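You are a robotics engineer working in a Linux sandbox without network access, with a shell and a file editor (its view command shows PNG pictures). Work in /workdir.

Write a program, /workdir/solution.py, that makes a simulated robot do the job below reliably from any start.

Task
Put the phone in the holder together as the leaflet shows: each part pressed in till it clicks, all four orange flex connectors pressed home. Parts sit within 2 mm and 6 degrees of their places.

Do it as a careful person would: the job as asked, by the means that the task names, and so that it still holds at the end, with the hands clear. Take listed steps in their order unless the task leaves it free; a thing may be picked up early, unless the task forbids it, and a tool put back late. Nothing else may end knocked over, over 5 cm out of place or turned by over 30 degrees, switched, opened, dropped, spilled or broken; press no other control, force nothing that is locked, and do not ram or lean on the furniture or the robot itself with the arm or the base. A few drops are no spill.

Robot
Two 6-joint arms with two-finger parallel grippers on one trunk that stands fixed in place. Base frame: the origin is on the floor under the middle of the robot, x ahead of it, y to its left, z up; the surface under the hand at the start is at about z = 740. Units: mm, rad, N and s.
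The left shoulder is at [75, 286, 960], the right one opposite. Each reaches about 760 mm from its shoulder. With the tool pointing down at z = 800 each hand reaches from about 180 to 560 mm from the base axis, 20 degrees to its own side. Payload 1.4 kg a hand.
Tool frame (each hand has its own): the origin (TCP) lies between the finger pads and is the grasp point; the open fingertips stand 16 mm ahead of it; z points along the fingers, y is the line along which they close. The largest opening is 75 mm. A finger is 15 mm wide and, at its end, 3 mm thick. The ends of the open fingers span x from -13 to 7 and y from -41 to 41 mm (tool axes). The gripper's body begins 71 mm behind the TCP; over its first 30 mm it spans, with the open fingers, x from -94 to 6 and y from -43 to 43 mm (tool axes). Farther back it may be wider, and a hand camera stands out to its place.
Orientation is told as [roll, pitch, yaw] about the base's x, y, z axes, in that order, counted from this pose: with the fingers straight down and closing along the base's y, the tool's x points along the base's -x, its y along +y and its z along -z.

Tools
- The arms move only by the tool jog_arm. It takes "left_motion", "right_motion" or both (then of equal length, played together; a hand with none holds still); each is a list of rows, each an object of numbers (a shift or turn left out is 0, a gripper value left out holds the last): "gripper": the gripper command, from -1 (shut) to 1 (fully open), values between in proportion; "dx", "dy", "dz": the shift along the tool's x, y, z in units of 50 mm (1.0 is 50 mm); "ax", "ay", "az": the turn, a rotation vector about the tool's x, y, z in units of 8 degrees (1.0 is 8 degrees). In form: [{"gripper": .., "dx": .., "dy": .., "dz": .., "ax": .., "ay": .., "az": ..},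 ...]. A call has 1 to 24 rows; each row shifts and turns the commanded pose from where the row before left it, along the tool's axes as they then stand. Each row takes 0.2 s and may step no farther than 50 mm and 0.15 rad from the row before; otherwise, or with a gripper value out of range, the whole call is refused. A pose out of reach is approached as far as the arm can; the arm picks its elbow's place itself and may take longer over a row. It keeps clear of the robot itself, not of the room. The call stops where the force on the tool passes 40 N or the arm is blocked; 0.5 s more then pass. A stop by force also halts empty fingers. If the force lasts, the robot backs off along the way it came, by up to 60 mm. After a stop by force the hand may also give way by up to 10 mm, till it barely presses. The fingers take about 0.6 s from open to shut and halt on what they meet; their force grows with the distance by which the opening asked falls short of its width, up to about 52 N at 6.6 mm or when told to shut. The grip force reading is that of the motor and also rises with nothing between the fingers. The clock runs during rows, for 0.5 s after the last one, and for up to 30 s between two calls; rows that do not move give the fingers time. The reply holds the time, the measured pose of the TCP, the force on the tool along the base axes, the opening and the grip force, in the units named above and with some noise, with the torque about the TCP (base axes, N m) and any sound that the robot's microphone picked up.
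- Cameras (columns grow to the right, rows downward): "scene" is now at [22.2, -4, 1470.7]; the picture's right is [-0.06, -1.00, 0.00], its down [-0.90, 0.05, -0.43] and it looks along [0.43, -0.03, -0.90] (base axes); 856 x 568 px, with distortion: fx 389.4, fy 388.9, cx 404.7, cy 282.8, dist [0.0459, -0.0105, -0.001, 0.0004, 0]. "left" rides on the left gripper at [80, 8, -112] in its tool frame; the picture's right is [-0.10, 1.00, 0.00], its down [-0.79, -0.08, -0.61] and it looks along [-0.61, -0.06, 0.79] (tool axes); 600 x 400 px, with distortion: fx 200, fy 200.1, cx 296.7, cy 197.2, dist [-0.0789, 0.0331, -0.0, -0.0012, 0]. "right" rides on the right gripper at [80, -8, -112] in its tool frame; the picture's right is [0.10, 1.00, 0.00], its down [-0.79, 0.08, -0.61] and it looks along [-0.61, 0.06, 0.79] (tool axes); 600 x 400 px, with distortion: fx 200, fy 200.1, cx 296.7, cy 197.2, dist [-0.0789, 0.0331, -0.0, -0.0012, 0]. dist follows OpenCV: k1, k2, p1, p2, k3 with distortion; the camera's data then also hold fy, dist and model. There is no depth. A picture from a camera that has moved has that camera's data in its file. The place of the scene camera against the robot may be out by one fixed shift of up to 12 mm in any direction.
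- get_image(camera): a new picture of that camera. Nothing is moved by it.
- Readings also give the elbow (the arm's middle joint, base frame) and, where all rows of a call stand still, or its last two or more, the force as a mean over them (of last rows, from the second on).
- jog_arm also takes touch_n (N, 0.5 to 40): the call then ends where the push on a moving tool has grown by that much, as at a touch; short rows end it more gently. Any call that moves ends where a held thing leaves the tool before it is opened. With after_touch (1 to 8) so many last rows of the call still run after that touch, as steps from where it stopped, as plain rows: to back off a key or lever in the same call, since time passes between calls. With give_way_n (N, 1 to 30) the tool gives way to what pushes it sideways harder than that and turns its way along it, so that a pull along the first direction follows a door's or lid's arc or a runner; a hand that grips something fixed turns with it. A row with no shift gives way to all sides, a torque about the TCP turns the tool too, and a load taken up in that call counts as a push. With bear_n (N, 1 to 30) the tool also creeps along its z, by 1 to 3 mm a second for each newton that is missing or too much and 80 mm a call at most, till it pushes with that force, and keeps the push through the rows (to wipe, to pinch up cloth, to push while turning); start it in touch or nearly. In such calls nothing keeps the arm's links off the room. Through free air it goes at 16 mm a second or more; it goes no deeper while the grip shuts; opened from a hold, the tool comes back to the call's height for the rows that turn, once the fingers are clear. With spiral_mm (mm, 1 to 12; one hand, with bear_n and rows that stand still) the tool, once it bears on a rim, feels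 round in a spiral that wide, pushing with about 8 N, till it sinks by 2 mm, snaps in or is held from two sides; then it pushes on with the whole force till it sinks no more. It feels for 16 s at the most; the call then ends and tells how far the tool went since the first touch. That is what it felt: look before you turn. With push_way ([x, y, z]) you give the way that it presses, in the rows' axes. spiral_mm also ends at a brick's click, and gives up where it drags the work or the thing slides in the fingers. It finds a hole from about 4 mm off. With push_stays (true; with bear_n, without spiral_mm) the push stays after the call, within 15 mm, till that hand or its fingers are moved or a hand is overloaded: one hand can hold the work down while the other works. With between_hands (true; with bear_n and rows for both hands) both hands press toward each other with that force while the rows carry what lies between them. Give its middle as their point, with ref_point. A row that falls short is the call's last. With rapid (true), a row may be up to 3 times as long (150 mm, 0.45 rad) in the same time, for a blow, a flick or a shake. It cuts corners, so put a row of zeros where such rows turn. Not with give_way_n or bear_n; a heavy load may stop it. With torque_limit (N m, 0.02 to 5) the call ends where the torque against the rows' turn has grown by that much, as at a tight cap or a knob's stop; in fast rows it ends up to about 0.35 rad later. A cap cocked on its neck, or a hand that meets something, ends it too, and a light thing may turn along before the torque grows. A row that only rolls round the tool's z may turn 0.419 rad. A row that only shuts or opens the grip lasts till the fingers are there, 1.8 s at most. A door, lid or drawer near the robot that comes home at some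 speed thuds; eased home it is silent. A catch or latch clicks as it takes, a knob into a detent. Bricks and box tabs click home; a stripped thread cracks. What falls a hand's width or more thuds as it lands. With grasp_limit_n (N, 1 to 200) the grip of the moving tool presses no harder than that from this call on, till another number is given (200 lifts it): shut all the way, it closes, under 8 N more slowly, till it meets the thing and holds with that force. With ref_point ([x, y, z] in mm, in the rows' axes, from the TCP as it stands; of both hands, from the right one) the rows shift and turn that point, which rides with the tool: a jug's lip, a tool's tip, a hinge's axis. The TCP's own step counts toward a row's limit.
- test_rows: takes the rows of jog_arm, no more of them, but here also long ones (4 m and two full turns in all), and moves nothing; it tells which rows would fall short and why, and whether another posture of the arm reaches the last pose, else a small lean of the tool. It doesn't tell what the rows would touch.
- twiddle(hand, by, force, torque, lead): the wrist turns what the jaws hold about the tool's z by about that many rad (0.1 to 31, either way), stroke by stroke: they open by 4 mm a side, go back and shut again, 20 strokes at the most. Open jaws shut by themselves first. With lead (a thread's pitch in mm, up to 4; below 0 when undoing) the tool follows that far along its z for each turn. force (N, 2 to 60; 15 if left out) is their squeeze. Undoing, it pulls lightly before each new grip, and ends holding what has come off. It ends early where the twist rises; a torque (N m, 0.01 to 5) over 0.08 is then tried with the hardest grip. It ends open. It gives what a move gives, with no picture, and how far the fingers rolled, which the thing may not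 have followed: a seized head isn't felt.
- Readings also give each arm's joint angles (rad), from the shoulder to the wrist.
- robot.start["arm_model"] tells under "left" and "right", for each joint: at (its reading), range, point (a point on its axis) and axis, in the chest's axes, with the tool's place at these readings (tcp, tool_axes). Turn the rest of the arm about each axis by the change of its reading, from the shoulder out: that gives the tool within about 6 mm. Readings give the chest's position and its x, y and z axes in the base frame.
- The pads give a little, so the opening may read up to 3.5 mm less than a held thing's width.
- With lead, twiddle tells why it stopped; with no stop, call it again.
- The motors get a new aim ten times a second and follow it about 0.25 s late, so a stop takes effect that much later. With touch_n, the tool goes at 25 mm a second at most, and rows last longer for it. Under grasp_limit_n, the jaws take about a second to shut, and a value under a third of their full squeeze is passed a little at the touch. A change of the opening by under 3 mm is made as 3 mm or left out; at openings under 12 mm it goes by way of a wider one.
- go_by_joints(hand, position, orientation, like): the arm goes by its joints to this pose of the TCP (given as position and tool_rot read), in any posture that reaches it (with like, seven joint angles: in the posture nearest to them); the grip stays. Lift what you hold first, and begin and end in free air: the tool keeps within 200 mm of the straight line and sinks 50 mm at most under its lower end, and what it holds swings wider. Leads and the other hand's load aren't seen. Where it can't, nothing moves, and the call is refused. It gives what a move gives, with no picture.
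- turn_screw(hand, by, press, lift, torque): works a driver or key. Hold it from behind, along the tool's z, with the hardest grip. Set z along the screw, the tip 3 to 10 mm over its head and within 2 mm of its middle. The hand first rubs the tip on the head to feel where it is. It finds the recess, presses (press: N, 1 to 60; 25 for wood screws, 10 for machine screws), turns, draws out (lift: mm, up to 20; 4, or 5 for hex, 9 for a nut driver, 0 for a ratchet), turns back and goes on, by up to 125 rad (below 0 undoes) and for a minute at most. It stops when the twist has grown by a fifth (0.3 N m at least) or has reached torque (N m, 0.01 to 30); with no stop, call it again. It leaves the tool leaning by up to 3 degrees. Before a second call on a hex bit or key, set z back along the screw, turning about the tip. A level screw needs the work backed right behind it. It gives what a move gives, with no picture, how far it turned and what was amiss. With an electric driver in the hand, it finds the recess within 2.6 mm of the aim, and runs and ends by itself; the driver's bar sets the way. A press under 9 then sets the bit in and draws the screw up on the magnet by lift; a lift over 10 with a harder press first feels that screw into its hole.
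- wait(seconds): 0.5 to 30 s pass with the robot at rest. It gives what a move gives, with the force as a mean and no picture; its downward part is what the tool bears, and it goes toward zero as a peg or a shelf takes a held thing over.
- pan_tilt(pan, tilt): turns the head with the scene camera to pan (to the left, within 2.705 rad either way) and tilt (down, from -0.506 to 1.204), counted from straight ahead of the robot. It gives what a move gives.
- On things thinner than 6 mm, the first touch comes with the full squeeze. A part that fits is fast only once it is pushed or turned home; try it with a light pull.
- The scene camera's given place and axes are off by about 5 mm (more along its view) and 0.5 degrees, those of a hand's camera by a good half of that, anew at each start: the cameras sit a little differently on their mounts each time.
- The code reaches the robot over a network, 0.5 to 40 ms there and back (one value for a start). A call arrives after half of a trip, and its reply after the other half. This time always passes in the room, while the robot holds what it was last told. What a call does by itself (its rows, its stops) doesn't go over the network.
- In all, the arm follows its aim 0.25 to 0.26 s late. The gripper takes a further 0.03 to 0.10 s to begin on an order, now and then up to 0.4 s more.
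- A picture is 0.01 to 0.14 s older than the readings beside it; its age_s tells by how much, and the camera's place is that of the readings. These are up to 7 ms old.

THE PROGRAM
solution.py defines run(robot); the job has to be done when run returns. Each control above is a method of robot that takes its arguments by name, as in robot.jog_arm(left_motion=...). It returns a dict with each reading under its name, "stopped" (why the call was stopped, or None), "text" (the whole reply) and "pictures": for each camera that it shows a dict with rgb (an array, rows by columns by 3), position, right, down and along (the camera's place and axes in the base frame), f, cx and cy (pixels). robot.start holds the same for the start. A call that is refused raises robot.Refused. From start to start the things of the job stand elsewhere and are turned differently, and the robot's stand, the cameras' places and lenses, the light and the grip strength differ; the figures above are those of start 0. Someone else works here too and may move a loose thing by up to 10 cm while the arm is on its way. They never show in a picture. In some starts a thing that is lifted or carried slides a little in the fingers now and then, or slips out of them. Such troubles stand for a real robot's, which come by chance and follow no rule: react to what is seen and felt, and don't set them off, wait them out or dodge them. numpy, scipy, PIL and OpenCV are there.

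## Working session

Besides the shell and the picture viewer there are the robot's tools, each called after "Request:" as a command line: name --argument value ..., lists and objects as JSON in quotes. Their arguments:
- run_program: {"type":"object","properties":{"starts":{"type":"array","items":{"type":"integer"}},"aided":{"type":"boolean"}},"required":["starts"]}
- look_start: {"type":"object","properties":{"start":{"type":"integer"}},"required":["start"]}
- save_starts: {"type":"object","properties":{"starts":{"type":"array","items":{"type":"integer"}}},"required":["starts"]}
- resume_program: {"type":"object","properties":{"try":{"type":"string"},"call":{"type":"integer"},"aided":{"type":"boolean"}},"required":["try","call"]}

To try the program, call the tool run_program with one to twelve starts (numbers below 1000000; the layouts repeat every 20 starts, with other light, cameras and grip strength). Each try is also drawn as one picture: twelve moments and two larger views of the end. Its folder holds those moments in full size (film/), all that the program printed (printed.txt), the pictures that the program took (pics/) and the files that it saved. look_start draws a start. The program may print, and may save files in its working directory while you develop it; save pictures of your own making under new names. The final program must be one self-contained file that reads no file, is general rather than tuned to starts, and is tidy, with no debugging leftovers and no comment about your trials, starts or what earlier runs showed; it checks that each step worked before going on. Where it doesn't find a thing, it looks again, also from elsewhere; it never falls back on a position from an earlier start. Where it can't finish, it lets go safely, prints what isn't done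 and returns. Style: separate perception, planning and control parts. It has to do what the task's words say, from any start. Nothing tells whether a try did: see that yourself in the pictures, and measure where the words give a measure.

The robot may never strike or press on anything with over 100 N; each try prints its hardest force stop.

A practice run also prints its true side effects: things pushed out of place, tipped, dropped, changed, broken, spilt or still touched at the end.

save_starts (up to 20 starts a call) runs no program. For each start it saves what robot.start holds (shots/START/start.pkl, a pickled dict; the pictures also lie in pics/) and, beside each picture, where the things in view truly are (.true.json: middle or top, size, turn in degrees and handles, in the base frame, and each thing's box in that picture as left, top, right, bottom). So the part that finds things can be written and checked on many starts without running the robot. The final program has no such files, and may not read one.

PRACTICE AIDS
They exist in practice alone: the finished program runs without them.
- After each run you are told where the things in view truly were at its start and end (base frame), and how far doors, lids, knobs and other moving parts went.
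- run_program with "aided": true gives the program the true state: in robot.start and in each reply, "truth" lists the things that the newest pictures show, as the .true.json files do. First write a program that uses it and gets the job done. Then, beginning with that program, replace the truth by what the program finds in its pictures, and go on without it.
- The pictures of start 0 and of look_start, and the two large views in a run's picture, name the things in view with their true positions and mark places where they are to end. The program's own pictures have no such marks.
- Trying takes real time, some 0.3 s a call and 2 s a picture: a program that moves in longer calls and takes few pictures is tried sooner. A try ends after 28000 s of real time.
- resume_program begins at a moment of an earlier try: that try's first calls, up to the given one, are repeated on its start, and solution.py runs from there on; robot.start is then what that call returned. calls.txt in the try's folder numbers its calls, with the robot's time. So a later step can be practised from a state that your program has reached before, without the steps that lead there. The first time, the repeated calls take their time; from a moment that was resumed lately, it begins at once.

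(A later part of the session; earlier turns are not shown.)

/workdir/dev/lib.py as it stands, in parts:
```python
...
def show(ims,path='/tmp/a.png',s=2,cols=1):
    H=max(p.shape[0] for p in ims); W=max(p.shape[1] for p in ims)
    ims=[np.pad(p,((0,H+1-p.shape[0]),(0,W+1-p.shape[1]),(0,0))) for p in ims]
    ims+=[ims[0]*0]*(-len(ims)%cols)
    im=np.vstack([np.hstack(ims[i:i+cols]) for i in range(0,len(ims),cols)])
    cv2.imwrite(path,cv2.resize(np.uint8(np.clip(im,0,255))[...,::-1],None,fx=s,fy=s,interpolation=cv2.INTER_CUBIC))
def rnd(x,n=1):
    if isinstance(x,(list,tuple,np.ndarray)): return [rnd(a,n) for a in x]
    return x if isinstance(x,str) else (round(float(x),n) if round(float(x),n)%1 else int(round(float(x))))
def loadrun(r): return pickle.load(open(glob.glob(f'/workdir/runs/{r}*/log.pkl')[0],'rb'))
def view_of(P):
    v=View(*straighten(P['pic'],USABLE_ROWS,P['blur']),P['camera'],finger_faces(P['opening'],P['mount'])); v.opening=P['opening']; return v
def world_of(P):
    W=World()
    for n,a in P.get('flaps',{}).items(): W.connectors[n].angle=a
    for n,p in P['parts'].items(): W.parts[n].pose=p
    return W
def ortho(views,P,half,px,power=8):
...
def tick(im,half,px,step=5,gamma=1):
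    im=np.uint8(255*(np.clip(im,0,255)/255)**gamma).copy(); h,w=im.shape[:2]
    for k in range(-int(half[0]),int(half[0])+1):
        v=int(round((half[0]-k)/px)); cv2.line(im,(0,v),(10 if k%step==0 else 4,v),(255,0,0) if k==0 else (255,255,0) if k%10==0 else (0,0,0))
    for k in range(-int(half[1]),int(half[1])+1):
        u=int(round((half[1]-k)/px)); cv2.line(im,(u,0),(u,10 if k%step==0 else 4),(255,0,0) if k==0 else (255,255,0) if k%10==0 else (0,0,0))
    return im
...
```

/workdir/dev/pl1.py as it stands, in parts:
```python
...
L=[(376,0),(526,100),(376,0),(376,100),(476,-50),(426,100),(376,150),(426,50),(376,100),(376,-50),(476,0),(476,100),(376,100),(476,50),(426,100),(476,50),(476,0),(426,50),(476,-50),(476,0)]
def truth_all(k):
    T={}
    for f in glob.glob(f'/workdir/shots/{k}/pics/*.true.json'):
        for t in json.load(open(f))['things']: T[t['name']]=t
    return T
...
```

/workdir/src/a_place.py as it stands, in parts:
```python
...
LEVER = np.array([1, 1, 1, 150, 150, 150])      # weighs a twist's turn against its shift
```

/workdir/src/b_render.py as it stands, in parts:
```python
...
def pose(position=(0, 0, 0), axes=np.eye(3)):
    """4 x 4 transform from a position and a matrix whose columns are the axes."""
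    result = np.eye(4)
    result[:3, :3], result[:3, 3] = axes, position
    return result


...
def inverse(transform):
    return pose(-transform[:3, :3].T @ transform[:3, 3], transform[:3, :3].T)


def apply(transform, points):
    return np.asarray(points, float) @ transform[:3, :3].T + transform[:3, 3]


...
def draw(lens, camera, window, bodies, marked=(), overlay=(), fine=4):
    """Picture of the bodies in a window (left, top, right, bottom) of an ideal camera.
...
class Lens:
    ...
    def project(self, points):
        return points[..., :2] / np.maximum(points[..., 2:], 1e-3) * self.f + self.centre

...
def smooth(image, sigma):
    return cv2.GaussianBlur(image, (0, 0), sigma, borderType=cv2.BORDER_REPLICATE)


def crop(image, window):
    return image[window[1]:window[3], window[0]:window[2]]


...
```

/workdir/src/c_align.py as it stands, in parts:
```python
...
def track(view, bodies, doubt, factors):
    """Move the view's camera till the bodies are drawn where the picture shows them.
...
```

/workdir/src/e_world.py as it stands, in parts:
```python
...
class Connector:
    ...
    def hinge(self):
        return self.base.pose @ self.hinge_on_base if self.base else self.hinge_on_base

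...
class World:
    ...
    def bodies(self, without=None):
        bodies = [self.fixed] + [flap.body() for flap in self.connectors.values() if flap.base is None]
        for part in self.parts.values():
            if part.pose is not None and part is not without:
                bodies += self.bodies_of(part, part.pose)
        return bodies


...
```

```bash
cd /workdir/runs && cut -c1-150 016_start100/notes.txt | sed 's/ c[0-9]* / /'
```

```text
20 p4 touch right 2.3 [-0.3 -1.6 21.7] [4.2 -3.5 -0.5 0.4 -0.1 0.7] 0.9
38 p9 touch left 1.9 [-0.7 1.9 19.6] [1.5 2 -4 0 -0.6 -1] 0.9
48 p12 search light sensor ['light', 'selfi', 'earpi', 'logic', 'tin s', 'coppe', 'wide-', 'main ', 'camer'] [-114.9 275.1 9.9] T?
56 p13 hover light se [-114.9 275.1 9.9] [0 0 0 0.2] 0.91 T[-0.1 -0.1 0.6] y0 t0/0
61 p13 grip l [0.4 0 0.3] 5.8 6.0 lean 0.0 yaw 5.0 n 3
65 p14 held [0.6 0.3 -0.4 -0.1 0.5 -0.1] T[0.1 0 1] y0 t0/0
75 p15 put light se [0 -0.4 0] [0 -0.2 -0.8] 0.85 T[0 0.2 1.6] y0 t0/0
82 p15 press light se True [-2.2 2.9 15.3] [-18.3 75.9 22.4] [-0.4 0.2 -3.5] n 3
86 p16 hover selfie c [-59.4 164.3 9.9] [0.2 0.1 0 4.9] 0.76 T[-0.6 -0.3 0.5] y3 t0/0
91 p16 grip l [-0.4 0 -0.3] 5.5 6.0 lean 0.0 yaw -3.0 n 3
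95 p17 held [0.3 -0.2 -0.2 0 0 -0.1] T[-0.3 0.1 -0.3] y0 t0/0
101 p18 put selfie c [0.3 0.1 0] [0 0.2 1.4] 0.58 T[0 0.2 1.5] y0 t0/0
108 p18 press selfie c True [1.5 0.3 14.5] [-0.1 75.8 23] [-0.6 1.1 -4.3] n 3
114 p19 hover earpiece [-119.1 204.2 3] [-0.2 0 0 -0.4] 0.66 T[0.1 -0.2 0.5] y1 t0/0
118 p19 grip l [1.1 0 -0.3] 12.2 13.0 lean 0.0 yaw -101.7 n 3
122 p20 held [-0.3 -0.3 -0.2 0.7 0.5 0.2] T[-0.1 -0.1 1.3] y-1 t1/0
128 p21 put earpiece [0 -0.5 0] [-1 0.4 0.9] 0.76 T[-1.1 0.2 1.6] y-1 t0/0
136 p21 press earpiece True [-3.9 1 13] [18.6 74.9 23.5] [1 1.9 -4.4] n 3
139 p22 hover logic bo [45.1 174.5 9.9] [0.2 0.1 0 0] 0.68 T[-0.1 -0.5 -0.1] y0 t0/0
144 p22 grip l [0.3 0 -0.5] 57.6 58.0 lean 0.0 yaw -95.4 n 3
148 p23 held [-0.5 0 0 0.3 0.4 0.1] T[0 -1.4 0] y0 t0/0
159 p24 put logic bo [0.3 -0.3 0] [0.1 0.6 1.9] 0.80 T[0 0.6 1.9] y2 t1/0
173 p24 press logic bo False [-2.6 -1.9 28.8] [-0.6 51.9 22.1] [-2 4.4 -9.3] n 9
177 p25 put logic bo [0.1 0.6 1.9] [0.1 0.6 1] 0.80 T[0 0.6 0.9] y1 t0/0
185 p25 press logic bo True [-4.6 0.6 19.1] [0.3 50.5 22.3] [0.4 2.4 -5.1] n 4
191 p26 hover tin shie [-84.9 253.8 3] [0.1 -0.3 0 1.8] 0.91 T[-0.1 0.2 0] y-2 t0/0
195 p26 grip l [-0.8 0 -0.4] 15.1 16.0 lean 0.0 yaw 4.0 n 3
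200 p27 held [0.2 -0.1 0.1 -0.2 0.2 -0.3] T[0.4 0.5 1.2] y-0 t5/0
205 p28 put tin shie [0.1 0.1 0] [0 -0.7 0.3] 0.94 T[-0.7 -0.5 1.9] y0 t0/0
212 p28 press tin shie True [-4.2 2 14.1] [21.9 58.6 23.4] [-0.1 0.3 -4.5] n 3
216 p29 hover copper s [-20.2 181.4 3] [0.1 0 0 -0.1] 0.98 T[0.2 -0.4 0] y0 t0/0
220 p29 grip l [-0.2 0 0.2] 17.3 18.0 lean 0.0 yaw 7.7 n 3
224 p30 held [0.1 0.1 0 0 0.1 -0.2] T[-0.1 0.2 0.1] y0 t1/0
232 p31 put copper s [0.5 0 0] [0 -0.2 -0.1] 0.97 T[0.5 0 1.9] y0 t0/0
239 p31 press copper s True [-3 2.7 15.5] [1.7 57.3 24] [-0.4 0.9 -5.2] n 3
243 p32 hover wide-ang [-11.7 224.9 9.9] [0.3 -0.1 0 1.3] 0.76 T[-0.3 0.1 0.1] y-3 t0/0
248 p32 grip l [-0.3 0 0.2] 7.9 8.0 lean 0.0 yaw -2.0 n 3
252 p33 held [-0.2 -0.2 -0.1 -0.1 0.2 -0.4] T[-0.2 0.6 2.3] y0 t5/0
263 p34 put wide-ang [0.4 -0.1 0] [-0.7 -0.1 2.2] 0.88 T[-0.5 -0.2 1.9] y1 t0/0
270 p34 press wide-ang True [-2.1 2.4 13.3] [-21.4 43.2 25.3] [0.2 0.2 -4.5] n 3
274 p35 hover main cam [-49.1 268.4 3] [0.3 -0.2 0 -0.1] 0.89 T[0.1 -0.4 -0.2] y0 t0/0
278 p35 grip l [-0.9 0 -0.4] 11.0 12.0 lean 0.0 yaw 15.7 n 3
283 p36 held [0.5 0.6 0 -0.5 0.8 -0.1] T[0.1 0 1.7] y0 t1/1
291 p37 put main cam [0.3 0.5 0] [-0.6 -0.8 -0.8] 0.82 T[-0.6 -0.6 1.8] y0 t0/0
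298 p37 press main cam True [-3.2 1.8 14.7] [-19.2 60.3 26] [-0.9 0.7 -5] n 3
311 p40 search port board ['port ', 'brass', 'vibra', 'earph', 'louds', 'pouch', 'speak'] [-111.6 -165.4 9.9] T[-0.4 0.4 0.3] y0 t0/0
321 p41 surprise [4.9 0.2 0.1 -0.3 0.5 -1.2]
321 p41 hover port boa [-111.5 -165.4 9.9] [0 0 0 0.2] 0.66 T[-0.5 0.4 0.3] y-0 t0/0
326 p41 grip r [-0.7 0 -0.7] 25.2 26.0 lean 0.0 yaw 100.5 n 3
329 p42 held [0.5 -0.5 -0.2 -0.3 0.3 0.1] T[0 0.3 0.5] y-0 t0/0
341 p43 put port boa [-0.1 0.3 0] [-0.2 -0.5 -2.7] 0.83 T[0 -0.1 1.3] y-3 t0/0
348 p43 press port boa True [-1.6 0.7 17.2] [-0.8 -66 22.7] [0.5 -2.2 -3.6] n 3
353 p44 hover brass sh [-60.1 -282.6 3] [0.2 0.1 0 0.4] 0.96 T[0.1 -0.4 0] y-1 t0/0
357 p44 grip r [-0.2 0 0.1] 7.9 9.0 lean 0.0 yaw 17.5 n 3
362 p45 held [0.5 0 -0.4 -0.2 0.4 0.2] T[0.1 0.4 1.8] y-0 t22/0
371 p46 put brass sh [-0.4 0.1 0] [-0.2 0.6 -9.1] 0.92 T[-0.8 0.3 1.9] y-10 t0/0
384 p46 press brass sh False [3.1 -1.4 30.2] [0.9 -65 23.8] [-4.8 -2.6 -10.2] n 10
387 p47 put brass sh [-0.2 0.6 -9.1] [-0.3 0.6 -10.6] 0.92 T[-0.8 0.3 1.9] y-10 t0/0
392 p48 hover brass sh [-0.4 -66 19.3] [0.1 -0.4 0 2.3] 0.89 T[-0.6 0 0.7] y-2 t0/0
397 p48 grip r [0 0 0.6] 14.4 15.0 lean -0.2 yaw 78.3 n 3
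399 p49 held [-0.4 0 0 0.1 0 0.1] T[0.1 0.9 1.2] y1 t2/0
410 p50 put brass sh [-0.4 0.3 0] [0.6 0.2 1.2] 0.89 T[1.2 0.3 1.9] y2 t0/0
417 p50 press brass sh True [-2.6 0.1 10.6] [1.4 -64.7 23.6] [0.1 -1.5 -3.3] n 2
422 p51 hover vibratio [-111.6 -286.8 9.9] [0.3 0.3 0 -3] 0.79 T[-0.4 -0.2 0.6] y-0 t0/0
427 p51 grip r [0 0 -0.2] 9.1 9.8 lean 0.0 yaw 2.8 n 3
431 p52 held [0.2 -0.1 -0.1 0.3 0.4 0] T[-1.5 0.4 2.1] y-0 t1/0
440 p53 put vibratio [0 0 0] [0 -0.1 -3.6] 0.84 T[-0.4 0.3 1.6] y-0 t0/0
447 p53 press vibratio True [-2 -1.7 12.3] [27.6 -58.7 23.4] [0.4 0.2 -4.9] n 3
451 p54 hover earphone [-96.5 -235.8 3] [0.1 -0.1 0 -0.7] 0.93 T[-0.5 -0.2 0] y-0 t0/0
461 p54 >> stopped in row 1 (right hand): the force on the tool passed its limit at 42 N (the readings are from after the stop); the commanded po
461 p54 TROUBLE the right arm stopped: stopped in row 1 (right hand): the force on the tool passed its limit at 42 N (the readings are from after
474 p57 search earphone jack ['earph'] [-96.7 -235.7 3] T[-0.3 -0.3 0] y-0 t0/0
477 p58 hover earphone [-96.5 -235.8 3] [0.1 -0.1 0 -0.2] 0.92 T[-0.5 -0.2 0] y-0 t0/0
482 p58 grip r [0.8 0 -0.3] 11.0 12.0 lean 0.0 yaw 20.9 n 3
486 p59 held [0.1 -0.7 -0.4 0.1 0 0.1] T[0 0.1 1] y-0 t1/0
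495 p60 put earphone [0 0.2 0] [-0.8 0.2 2] 0.95 T[-0.6 0.2 1.1] y0 t0/0
501 p60 press earphone True [0.5 -1.4 8.9] [22 -72.7 24] [-0.5 0.3 -4.2] n 2
505 p61 hover loudspea [-20.7 -206.1 3] [0.3 -0.3 0 0.4] 0.88 T[-0.3 0.1 0.2] y-0 t0/0
511 p61 grip r [0.7 0 -0.4] 22.3 23.0 lean 0.0 yaw -25.9 n 4
515 p62 held [-0.1 0.1 0.4 0.2 0.8 0.3] T[-0.6 0.2 0.8] y0 t0/1
528 p63 put loudspea [-0.1 0.4 0] [-0.4 0.3 0] 0.85 T[-0.5 0.6 1.3] y0 t0/0
536 p63 press loudspea True [1.7 -0.6 13.9] [-23.1 -64.5 23.6] [-0.8 -0.7 -4.4] n 3
555 p64 press display  False [2.7 -1.6 26] [4.9 38.8 23.1] [-2.5 -1.4 -7.3] n 9
559 p65 flap display  0.4 T?
578 p66 press display  False [2.1 -3.2 27.2] [5.3 37.9 23.4] [-3.3 -1.9 -7.7] n 9
582 p67 flap display  0.4 T?
603 p68 press display  False [-0.1 -3 26.4] [4.6 38.4 22.5] [-2 -1.3 -6.6] n 9
607 p69 flap display  0.4 T?
628 p70 press display  False [-0.2 -3.2 27] [5.2 38.5 23] [-3.2 -1.2 -7.1] n 9
632 p71 flap display  0.4 T?
637 p71 final light se T[0 0.2 0.6] y0 t0/0
637 p71 final selfie c T[0 0.2 0.5] y0 t0/0
637 p71 final earpiece T[-0.1 0.2 0.6] y-1 t0/0
637 p71 final logic bo T[0 0.6 -0.1] y0 t0/0
637 p71 final tin shie T[-0.7 -0.5 0.9] y0 t0/0
637 p71 final copper s T[-0.5 0 0.9] y0 t0/0
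637 p71 final wide-ang T[-0.5 -0.2 -0.1] y1 t0/0
637 p71 final main cam T[-0.6 0.4 -0.2] y0 t0/0
637 p71 final port boa T[0 0.9 0.3] y-2 t0/0
637 p71 final brass sh T[0.2 1.3 0.9] y2 t0/0
637 p71 final vibratio T[-0.4 0.3 0.6] y-0 t0/0
637 p71 final earphone T[-0.6 0.2 0.1] y0 t0/0
637 p71 final loudspea T[-0.5 0.6 0.3] y0 t0/0
```

```bash
cd /workdir/runs && cut -c1-150 016_start111/notes.txt | sed 's/ c[0-9]* / /' | grep -v "True" | awk 'NR<22 || NR>42' | head -70; cat ../dev/lg.py
```

```text
19 p4 touch right 1.5 [0.2 0 10.5] [0.6 2.9 -3.4 -0.2 0.2 0.5] 0.8
36 p9 touch left 1.5 [-1.5 1.7 18] [4.1 -2.7 -2.3 -0.1 -0.8 -0.3] 0.6
47 p12 search light sensor ['light', 'selfi', 'earpi', 'logic', 'tin s', 'coppe', 'wide-', 'main ', 'camer'] [-115 275.2 9.9] T?
56 p13 hover light se [-114.8 274.9 9.9] [0.2 -0.3 0 0.1] 0.89 T[-0.2 0.1 0.6] y0 t0/0
61 p13 grip l [-0.4 0 -0.2] 5.5 6.0 lean 0.0 yaw 4.7 n 3
65 p14 held [0.9 0.5 -0.6 -0.5 0.8 -0.1] T[-0.2 -0.1 1.5] y-0 t0/0
77 p15 put light se [-0.5 0.2 0] [0.1 -0.4 5.3] 0.64 T[0 -0.8 1.6] y0 t0/0
90 p16 hover selfie c [-114.7 155.1 9.9] [0.7 0.7 0 -0.5] 0.63 T[-0.3 -0.1 0.5] y0 t0/0
97 p16 grip l [-0.6 0 0.1] 5.5 6.0 lean 0.0 yaw 7.6 n 4
101 p17 held [0.1 0.5 -0.1 -0.1 0.1 -0.1] T[0 -0.3 1.6] y0 t1/0
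113 p18 put selfie c [0.5 -0.2 0] [0 -0.3 2.3] 0.46 T[0 -0.8 1.5] y0 t0/0
125 p19 hover earpiece [-59.9 280.7 6.9] [-0.3 0.3 0.4 -1.7] 0.72 T[0.7 -0.2 -0.3] y-7 t38/22
136 p19 TROUBLE the fingers missed the earpiece
149 p22 search earpiece ['earpi'] [-59.6 281.3 3] T[-0.4 -0.3 0.5] y-0 t0/0
154 p23 hover earpiece [-59.8 280.7 3] [-0.2 -0.6 0 1.2] 0.61 T[-0.2 0.3 0.5] y-2 t0/0
160 p23 grip l [-0.5 0 -0.1] 12.2 13.0 lean -0.4 yaw -91.6 n 3
164 p24 held [-0.6 1.7 -0.2 0.1 -0.7 1.3] T[0.2 -0.3 1] y-0 t1/0
177 p25 put earpiece [-0.4 -0.1 0] [0 -0.2 1.8] 0.54 T[-0.1 0.2 1.6] y-1 t0/0
190 p27 hover logic bo [44.9 170.1 9.9] [0.3 0 0 -0.2] 0.70 T[0.1 -0.1 -0.1] y-0 t0/0
198 p27 grip l [-0.5 0 -0.3] 57.4 58.0 lean 0.0 yaw -93.4 n 4
201 p28 held [0.3 0.5 -0.5 0.3 0.3 0.6] T[0.4 -1 1.1] y-0 t1/0
386 p46 held [0.4 0.3 -0.2 0 0.1 -0.1] T[0.1 1.3 2.4] y0 t1/0
398 p47 put port boa [-0.1 0.2 0] [0.2 0 0.2] 0.73 T[0 -0.1 1.3] y0 t0/0
416 p48 hover brass sh [-45.6 -274 3] [0.7 0 0 0.2] 0.94 T[-0.4 0 0] y-0 t0/0
423 p48 grip r [0.5 0 -0.4] 7.8 9.0 lean -0.3 yaw 16.9 n 4
428 p49 held [-1.2 -1.2 0.4 -1 1 0.5] T[0.1 0.1 -0.6] y-1 t5/1
436 p50 put brass sh [0 -0.5 0] [0.2 0 0.7] 0.92 T[-0.2 0.8 1.9] y-0 t0/0
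448 p51 hover vibratio [-111.8 -287.2 11.6] [0.2 -0.2 1.7 -1.4] 0.65 T[-0.1 -0.4 -0.9] y-0 t0/24
464 p52 hover vibratio [-112.1 -286.8 11.7] [-0.2 0.4 0.1 10.7] 0.74 T[0 0.5 -1] y0 t0/30
480 p53 hover vibratio [-112 -286 11.2] [0.1 0.7 -0.5 0.6] 0.56 T[0 -1.5 -0.6] y0 t0/22
493 p54 hover vibratio [-112 -287 9.9] [-0.1 -1 -1.3 -7.4] 0.81 T[0 0 0.6] y0 t0/0
503 p54 grip r [-1.3 0 -0.7] 8.8 9.8 lean 0.0 yaw 77.9 n 5
508 p55 held [0.2 -0.4 1.3 -1.1 0.7 0.1] T[-0.4 0.1 1.4] y0 t4/0
520 p56 put vibratio [0 0 0] [0.6 -0.4 -2.7] 0.81 T[0.7 -0.6 0.2] y0 t0/0
526 p57 hover vibratio [-116.9 -60.6 0] [-0.8 0.2 -0.3 4.2] 0.79 T[0.9 -0.4 0.5] y0 t0/0
530 p57 grip r [0.4 0 -0.4] 8.8 9.8 lean -0.4 yaw 150.2 n 3
532 p58 held [0.4 0.2 -0.4 -0.1 0.3 0.2] T[0.4 -0.2 -0] y0 t0/0
548 p59 put vibratio [0 0 0] [-0.4 -0.3 -2.6] 0.76 T[0.6 -0.7 0.5] y0 t0/0
548 p59 TROUBLE the right arm cannot reach [-44. -59.  44.]
553 p60 hover vibratio [-114.9 -59.7 0] [0.1 0 0 -1.7] 0.76 T[0.9 -0.3 0.5] y0 t0/0
558 p60 grip r [-0.3 0 0.2] 8.8 9.8 lean -0.4 yaw 146.4 n 3
560 p61 held [-0.2 0.3 -0.6 -0.3 0.2 0.2] T[0.2 -0.1 0.2] y0 t0/0
572 p62 put vibratio [0 0 0] [0.2 1.1 1.9] 0.76 T[0.4 0.9 0.5] y0 t0/0
572 p62 TROUBLE the right arm cannot reach [-43. -58.  44.]
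577 p63 hover vibratio [-115.3 -58.8 0] [-0.1 0 0 1.5] 0.76 T[0.3 -0.2 0.5] y0 t0/0
581 p63 grip r [-0.2 0 0.5] 8.8 9.8 lean -0.4 yaw 149.4 n 3
583 p64 held [0.5 0.3 -0.3 0.2 -0.3 0] T[1.2 0.4 0.3] y0 t1/1
595 p65 put vibratio [0 0 0] [-0.1 0.7 1.7] 0.76 T[0.8 1 0.5] y0 t0/0
595 p65 TROUBLE the right arm cannot reach [-44. -59.  44.]
602 p66 hover vibratio [-114.8 -58 0] [0.1 0.2 0 -5.5] 0.73 T[0.8 0 0.5] y-0 t0/0
606 p66 grip r [0.1 0 0.4] 8.7 9.8 lean -0.4 yaw 116.2 n 3
613 p67 held [-0.1 1.2 -0.2 0.9 -0.6 0.6] T[-1.2 0.3 0.1] y-0 t2/0
630 p68 put vibratio [0.8 0 -0] [0.6 -0.3 0.8] 0.71 T[-0.4 0.3 1.6] y-0 t0/0
644 p68 press vibratio False [-9.3 -5.4 25.3] [32.2 -59.3 25.4] [2.1 -1.7 -7.6] n 8
647 p69 put vibratio [0.6 -0.3 0.8] [1.4 0.2 1.4] 0.74 T[0.6 0.3 1.6] y-0 t0/0
662 p69 press vibratio False [-5.9 -1.5 27] [33.2 -58.8 26.3] [0.8 -3.1 -8.7] n 8
665 p70 put vibratio [1.4 0.2 1.4] [1.2 0.4 0.4] 0.74 T[0.6 0.3 1.6] y0 t0/0
678 p70 press vibratio False [-4.5 -1.5 27.1] [33.2 -58.6 25.9] [0.3 -3.1 -8.3] n 8
681 p71 put vibratio [1.2 0.4 0.4] [0.8 0.3 -2.6] 0.74 T[0.6 0.3 1.6] y0 t0/0
698 p71 press vibratio False [-9.2 -4.6 26.2] [33.1 -57.7 27.4] [1.2 -2.6 -9.9] n 8
701 p72 put vibratio [0.8 0.3 -2.6] [1.1 0.1 -2.7] 0.63 T[0.6 0.3 1.6] y0 t0/0
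716 p72 press vibratio False [-9.1 -5.6 27.2] [33.9 -57.9 26.8] [0.8 -2.3 -9.7] n 8
719 p73 put vibratio [1.1 0.1 -2.7] [1.1 0.3 -1.5] 0.73 T[0.6 0.3 1.6] y-0 t0/0
731 p73 press vibratio False [-6.5 -2.2 22.1] [33.2 -58.2 27.1] [1.3 -1.7 -9.1] n 7
734 p74 put vibratio [1.1 0.3 -1.5] [1.1 0.2 -0.7] 0.68 T[0.6 0.3 1.6] y-0 t0/0
751 p74 press vibratio False [-5.4 -2 28.2] [33.2 -58.7 25.6] [1.8 -2.4 -8] n 8
754 p75 put vibratio [1.1 0.2 -0.7] [1.1 0.3 -2.9] 0.73 T[0.6 0.3 1.6] y-0 t0/0
760 p75 final light se T[0 0.2 0.6] y0 t0/0
760 p75 final selfie c T[0 0.2 0.5] y0 t0/0
760 p75 final earpiece T[-0.1 0.2 0.6] y-1 t0/0
from lib import *
LOG,PICS=loadrun(sys.argv[1]); s=sys.argv[3] if len(sys.argv)>3 else 'left'
for i in eval('np.r_['+sys.argv[2]+']'):
    n,k,o=LOG[i-1]
    if n!='jog_arm': print(i,n); continue
    r=k.get(s+'_motion') or []
    print(i,round(o['clock'],1),len(r),[x.get('gripper') and round((x['gripper']+1)*37.5,1) for x in r if 'gripper' in x],o[s+'_position'],rnd(np.degrees(o[s+'_tool_rot'])),o[s+'_force'],o[s+'_gripper_width'],o[s+'_gripper_force'],o.get('heard') or '',(o['stopped'] or '')[:40])
```

```bash
cd /workdir/dev && cat > s1.py <<'E'
from lib import *
# s1.py RUN "idx" half cols [x = no drawing]: crops round the fingertips
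LOG,PICS=loadrun(sys.argv[1]); ims=[]
idx=eval('np.r_['+sys.argv[2]+']'); h=int(sys.argv[3]) if len(sys.argv)>3 else 28; cols=int(sys.argv[4]) if len(sys.argv)>4 else 6
both=len(sys.argv)<=5; s=1400/cols/(2*h)
for i in idx:
    P=PICS[i]; v=view_of(P); W=world_of(P); c=int(v.lens.project(apply(inverse(P['mount']),(0,0,16)))[0]); win=(c-h,min(160,224-h)-h,c+h,min(160,224-h)+h)
    a=np.clip(crop(v.image,win),0,255); a=255*(a/np.percentile(a,99.5)).clip(0,1)**0.8
    if both: a=np.vstack([a,smooth(draw(v.lens,v.camera,win,W.bodies(),overlay=v.fingers)[...,:3],v.lens.blur)])
    a=np.uint8(cv2.resize(a,None,fx=s,fy=s,interpolation=cv2.INTER_CUBIC).clip(0,255)); cv2.putText(a,str(i),(3,14),0,0.5,(255,255,0)); ims.append(a)
show(ims,s=1,cols=cols)
E
python s1.py 016_start100 "64:68,45,46" 30 6
```

```text
(no output)
```

View /tmp/a.png

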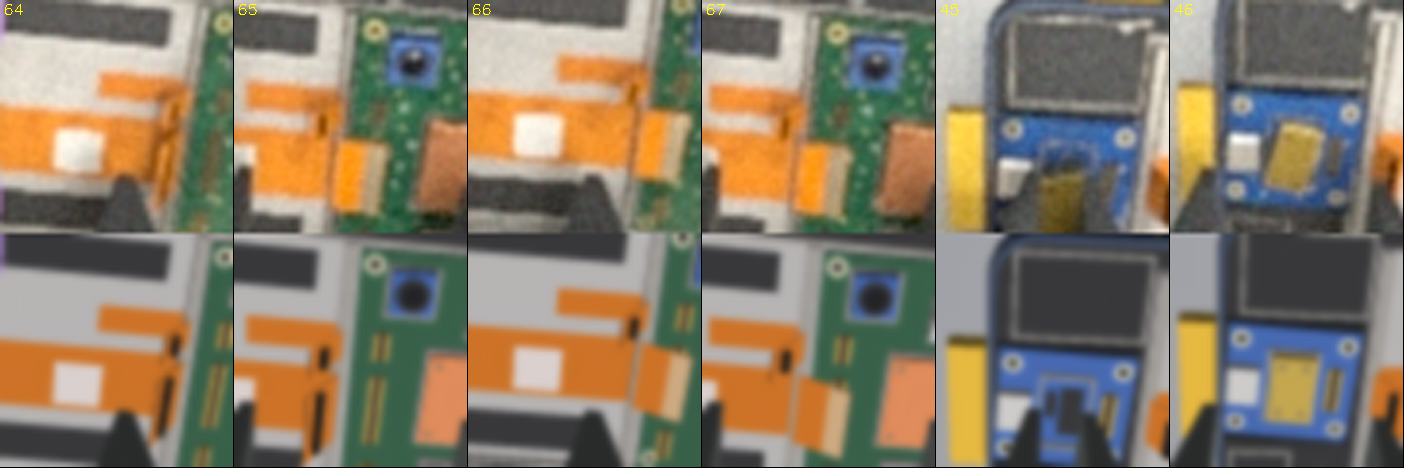

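```bash
cd /workdir/dev && python lg.py 016_start100 "286:295" right; python - <<'E'
from pl1 import *
for k in range(20):
    T=truth_all(k); t=T.get('vibration motor'); print(k,t and (rnd(np.array(t['centre'][:2])-L[k]),t['yaw']),end=' ')
print(t)
for r in ('016_start100','016_start111'):
    LOG,PICS=loadrun(r); print([(i,P['truth']['vibration motor']['yaw']) for i,P in enumerate(PICS) if 'vibration motor' in P['truth'] and P['tag'][1]=='vibration motor'])
E
cat /workdir/runs/016_start100/calls.txt | sed -n 288,294p | cut -c1-250
```

```text
286 447.3 2 [] [402.7, -57.1, 776.0] [-1.5, 0.4, -0.2] [-2.0, -1.7, 12.3] 0.0 0.0 snap 
287 451.3 17 [26.0] [279.9, -235.6, 772.8] [-1.5, 1.4, 22] [0.6, -0.5, 2.6] 25.9 0.1  
288 get_image
289 453.4 6 [21.0] [278.5, -237.2, 765.4] [-1.7, 2, 21.6] [2.9, -1.9, 21.7] 21.1 0.1  
290 455.5 8 [21.0] [274.9, -238.5, 763.7] [-1.3, 2.3, 21.6] [2.3, -2.6, 28.8] 21.1 0.1  
291 457.7 8 [21.0] [275.0, -238.5, 763.4] [-1, 2.6, 21.5] [5.5, -2.3, 30.9] 21.1 0.0  
292 459.8 8 [21.0] [274.4, -238.6, 762.3] [-1.6, 2.6, 21.5] [3.3, -1.1, 32.7] 21.1 0.1  
293 460.9 1 [] [278.5, -237.5, 765.5] [-1.6, 1.9, 21.5] [1.6, 0.2, 18.7] 21.4 0.2  stopped in row 1 (right hand): the force
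294 463.1 1 [25.4] [279.1, -238.0, 766.3] [-1.7, 1.8, 21.5] [-0.2, -0.1, -0.1] 25.4 0.1  
0 ([-112, -287], -90.0) 1 ([-112, -287], -90.0) 2 ([-112, -287], -90.0) 3 ([-112, -287], -90.0) 4 ([-112, -287], -90.0) 5 ([-112, -287], -90.0) 6 ([-112, -287], -90.0) 7 ([-112, -287], -90.0) 8 ([-112, -287], -90.0) 9 ([-112, -287], -90.0) 10 ([-112, -287], -90.0) 11 ([-112, -287], -90.0) 12 ([-112, -287], -90.0) 13 None 14 ([-112, -287], -90.0) 15 ([-112, -287], -90.0) 16 ([-112, -287], -90.0) 17 ([-112, -287], -90.0) 18 ([-112, -287], -90.0) 19 ([-112, -287], -90.0) {'name': 'vibration motor', 'centre': [364.0, -287.0, 752.0], 'size': [10.0, 10.0, 3.0], 'yaw': -90.0, 'tilt': 0, 'foot_top_z': [750.0, 753.0]}
[(51, -90.0), (52, -97.0), (53, -102.0)]
[(51, -90.0), (52, -90.0), (53, -90.0), (54, -90.0), (55, -109.0), (56, -109.0), (57, -109.0), (58, -108.0), (59, -108.0), (60, -108.0), (61, -112.0), (62, -112.0), (63, -112.0), (64, -108.0), (65, -108.0), (66, -108.0), (67, 136.0), (68, 147.0), (69, 149.0), (70, 153.0), (71, 156.0), (72, 152.0), (73, 150.0), (74, 146.0), (75, 147.0)]
288 451.4 s get_image
289 453.4 s jog_arm
290 455.5 s jog_arm
291 457.7 s jog_arm
292 459.8 s jog_arm
293 460.9 s jog_arm
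294 463.1 s jog_arm
```

```bash
cd /workdir/dev && cat > fl1.py <<'E'
from lib import *
ims=[]
for r,idx in (('015_start0',None),('016_start100',[65,66,69,71])):
    LOG,PICS=loadrun(r)
    if idx is None: idx=[i for i,P in enumerate(PICS) if i and list(P['flaps'].values()).count(0.0)>list(PICS[i-1]['flaps'].values()).count(0.0)]
    for i in idx:
        P=PICS[i]; v=view_of(P); W=world_of(P); track(v,W.bodies(),np.diag((1/LEVER)**2),(1,))
        f=[c for c in W.connectors.values() if c.angle<0.5][-1]; f.angle=0; H=f.hinge@pose((0,5,0))
        a=ortho([v],H,(14,14),0.08); v.image=smooth(draw(v.lens,v.camera,v.whole,W.bodies(),overlay=v.fingers)[...,:3],v.lens.blur); b=ortho([v],H,(14,14),0.08)
        ims+=[tick(a,(14,14),0.08,gamma=0.8),tick(b,(14,14),0.08)]
show(ims,s=1,cols=4)
E
python fl1.py
```

```text
Traceback (most recent call last):
  File "/workdir/dev/fl1.py", line 8, in <module>
    f=[c for c in W.connectors.values() if c.angle<0.5][-1]; f.angle=0; H=f.hinge@pose((0,5,0))
      ~~~~~~~~~~~~~~~~~~~~~~~~~~~~~~~~~~~~~~~~~~~~~~~~~^^^^
IndexError: list index out of range
```

View /tmp/a.png

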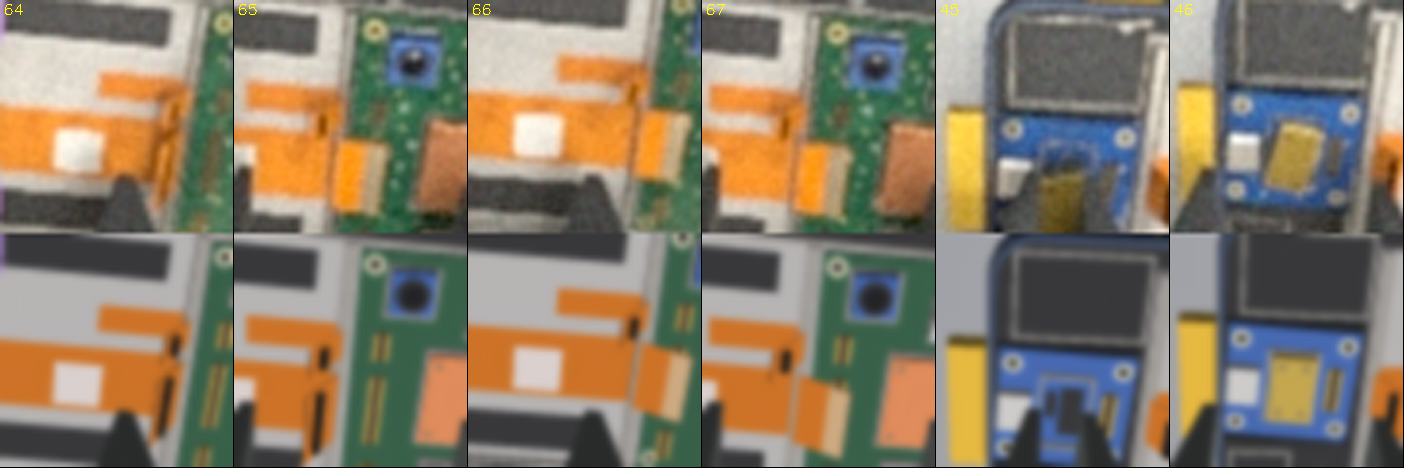

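```bash
cd /workdir/dev && sed -i 's/f=\[c for c in W.connectors.values() if c.angle<0.5\]\[-1\]/f=([W.connectors["display connector"]]+[c for c in W.connectors.values() if c.angle<0.5])[-1]/' fl1.py && python fl1.py
```

```text
(no output)
```

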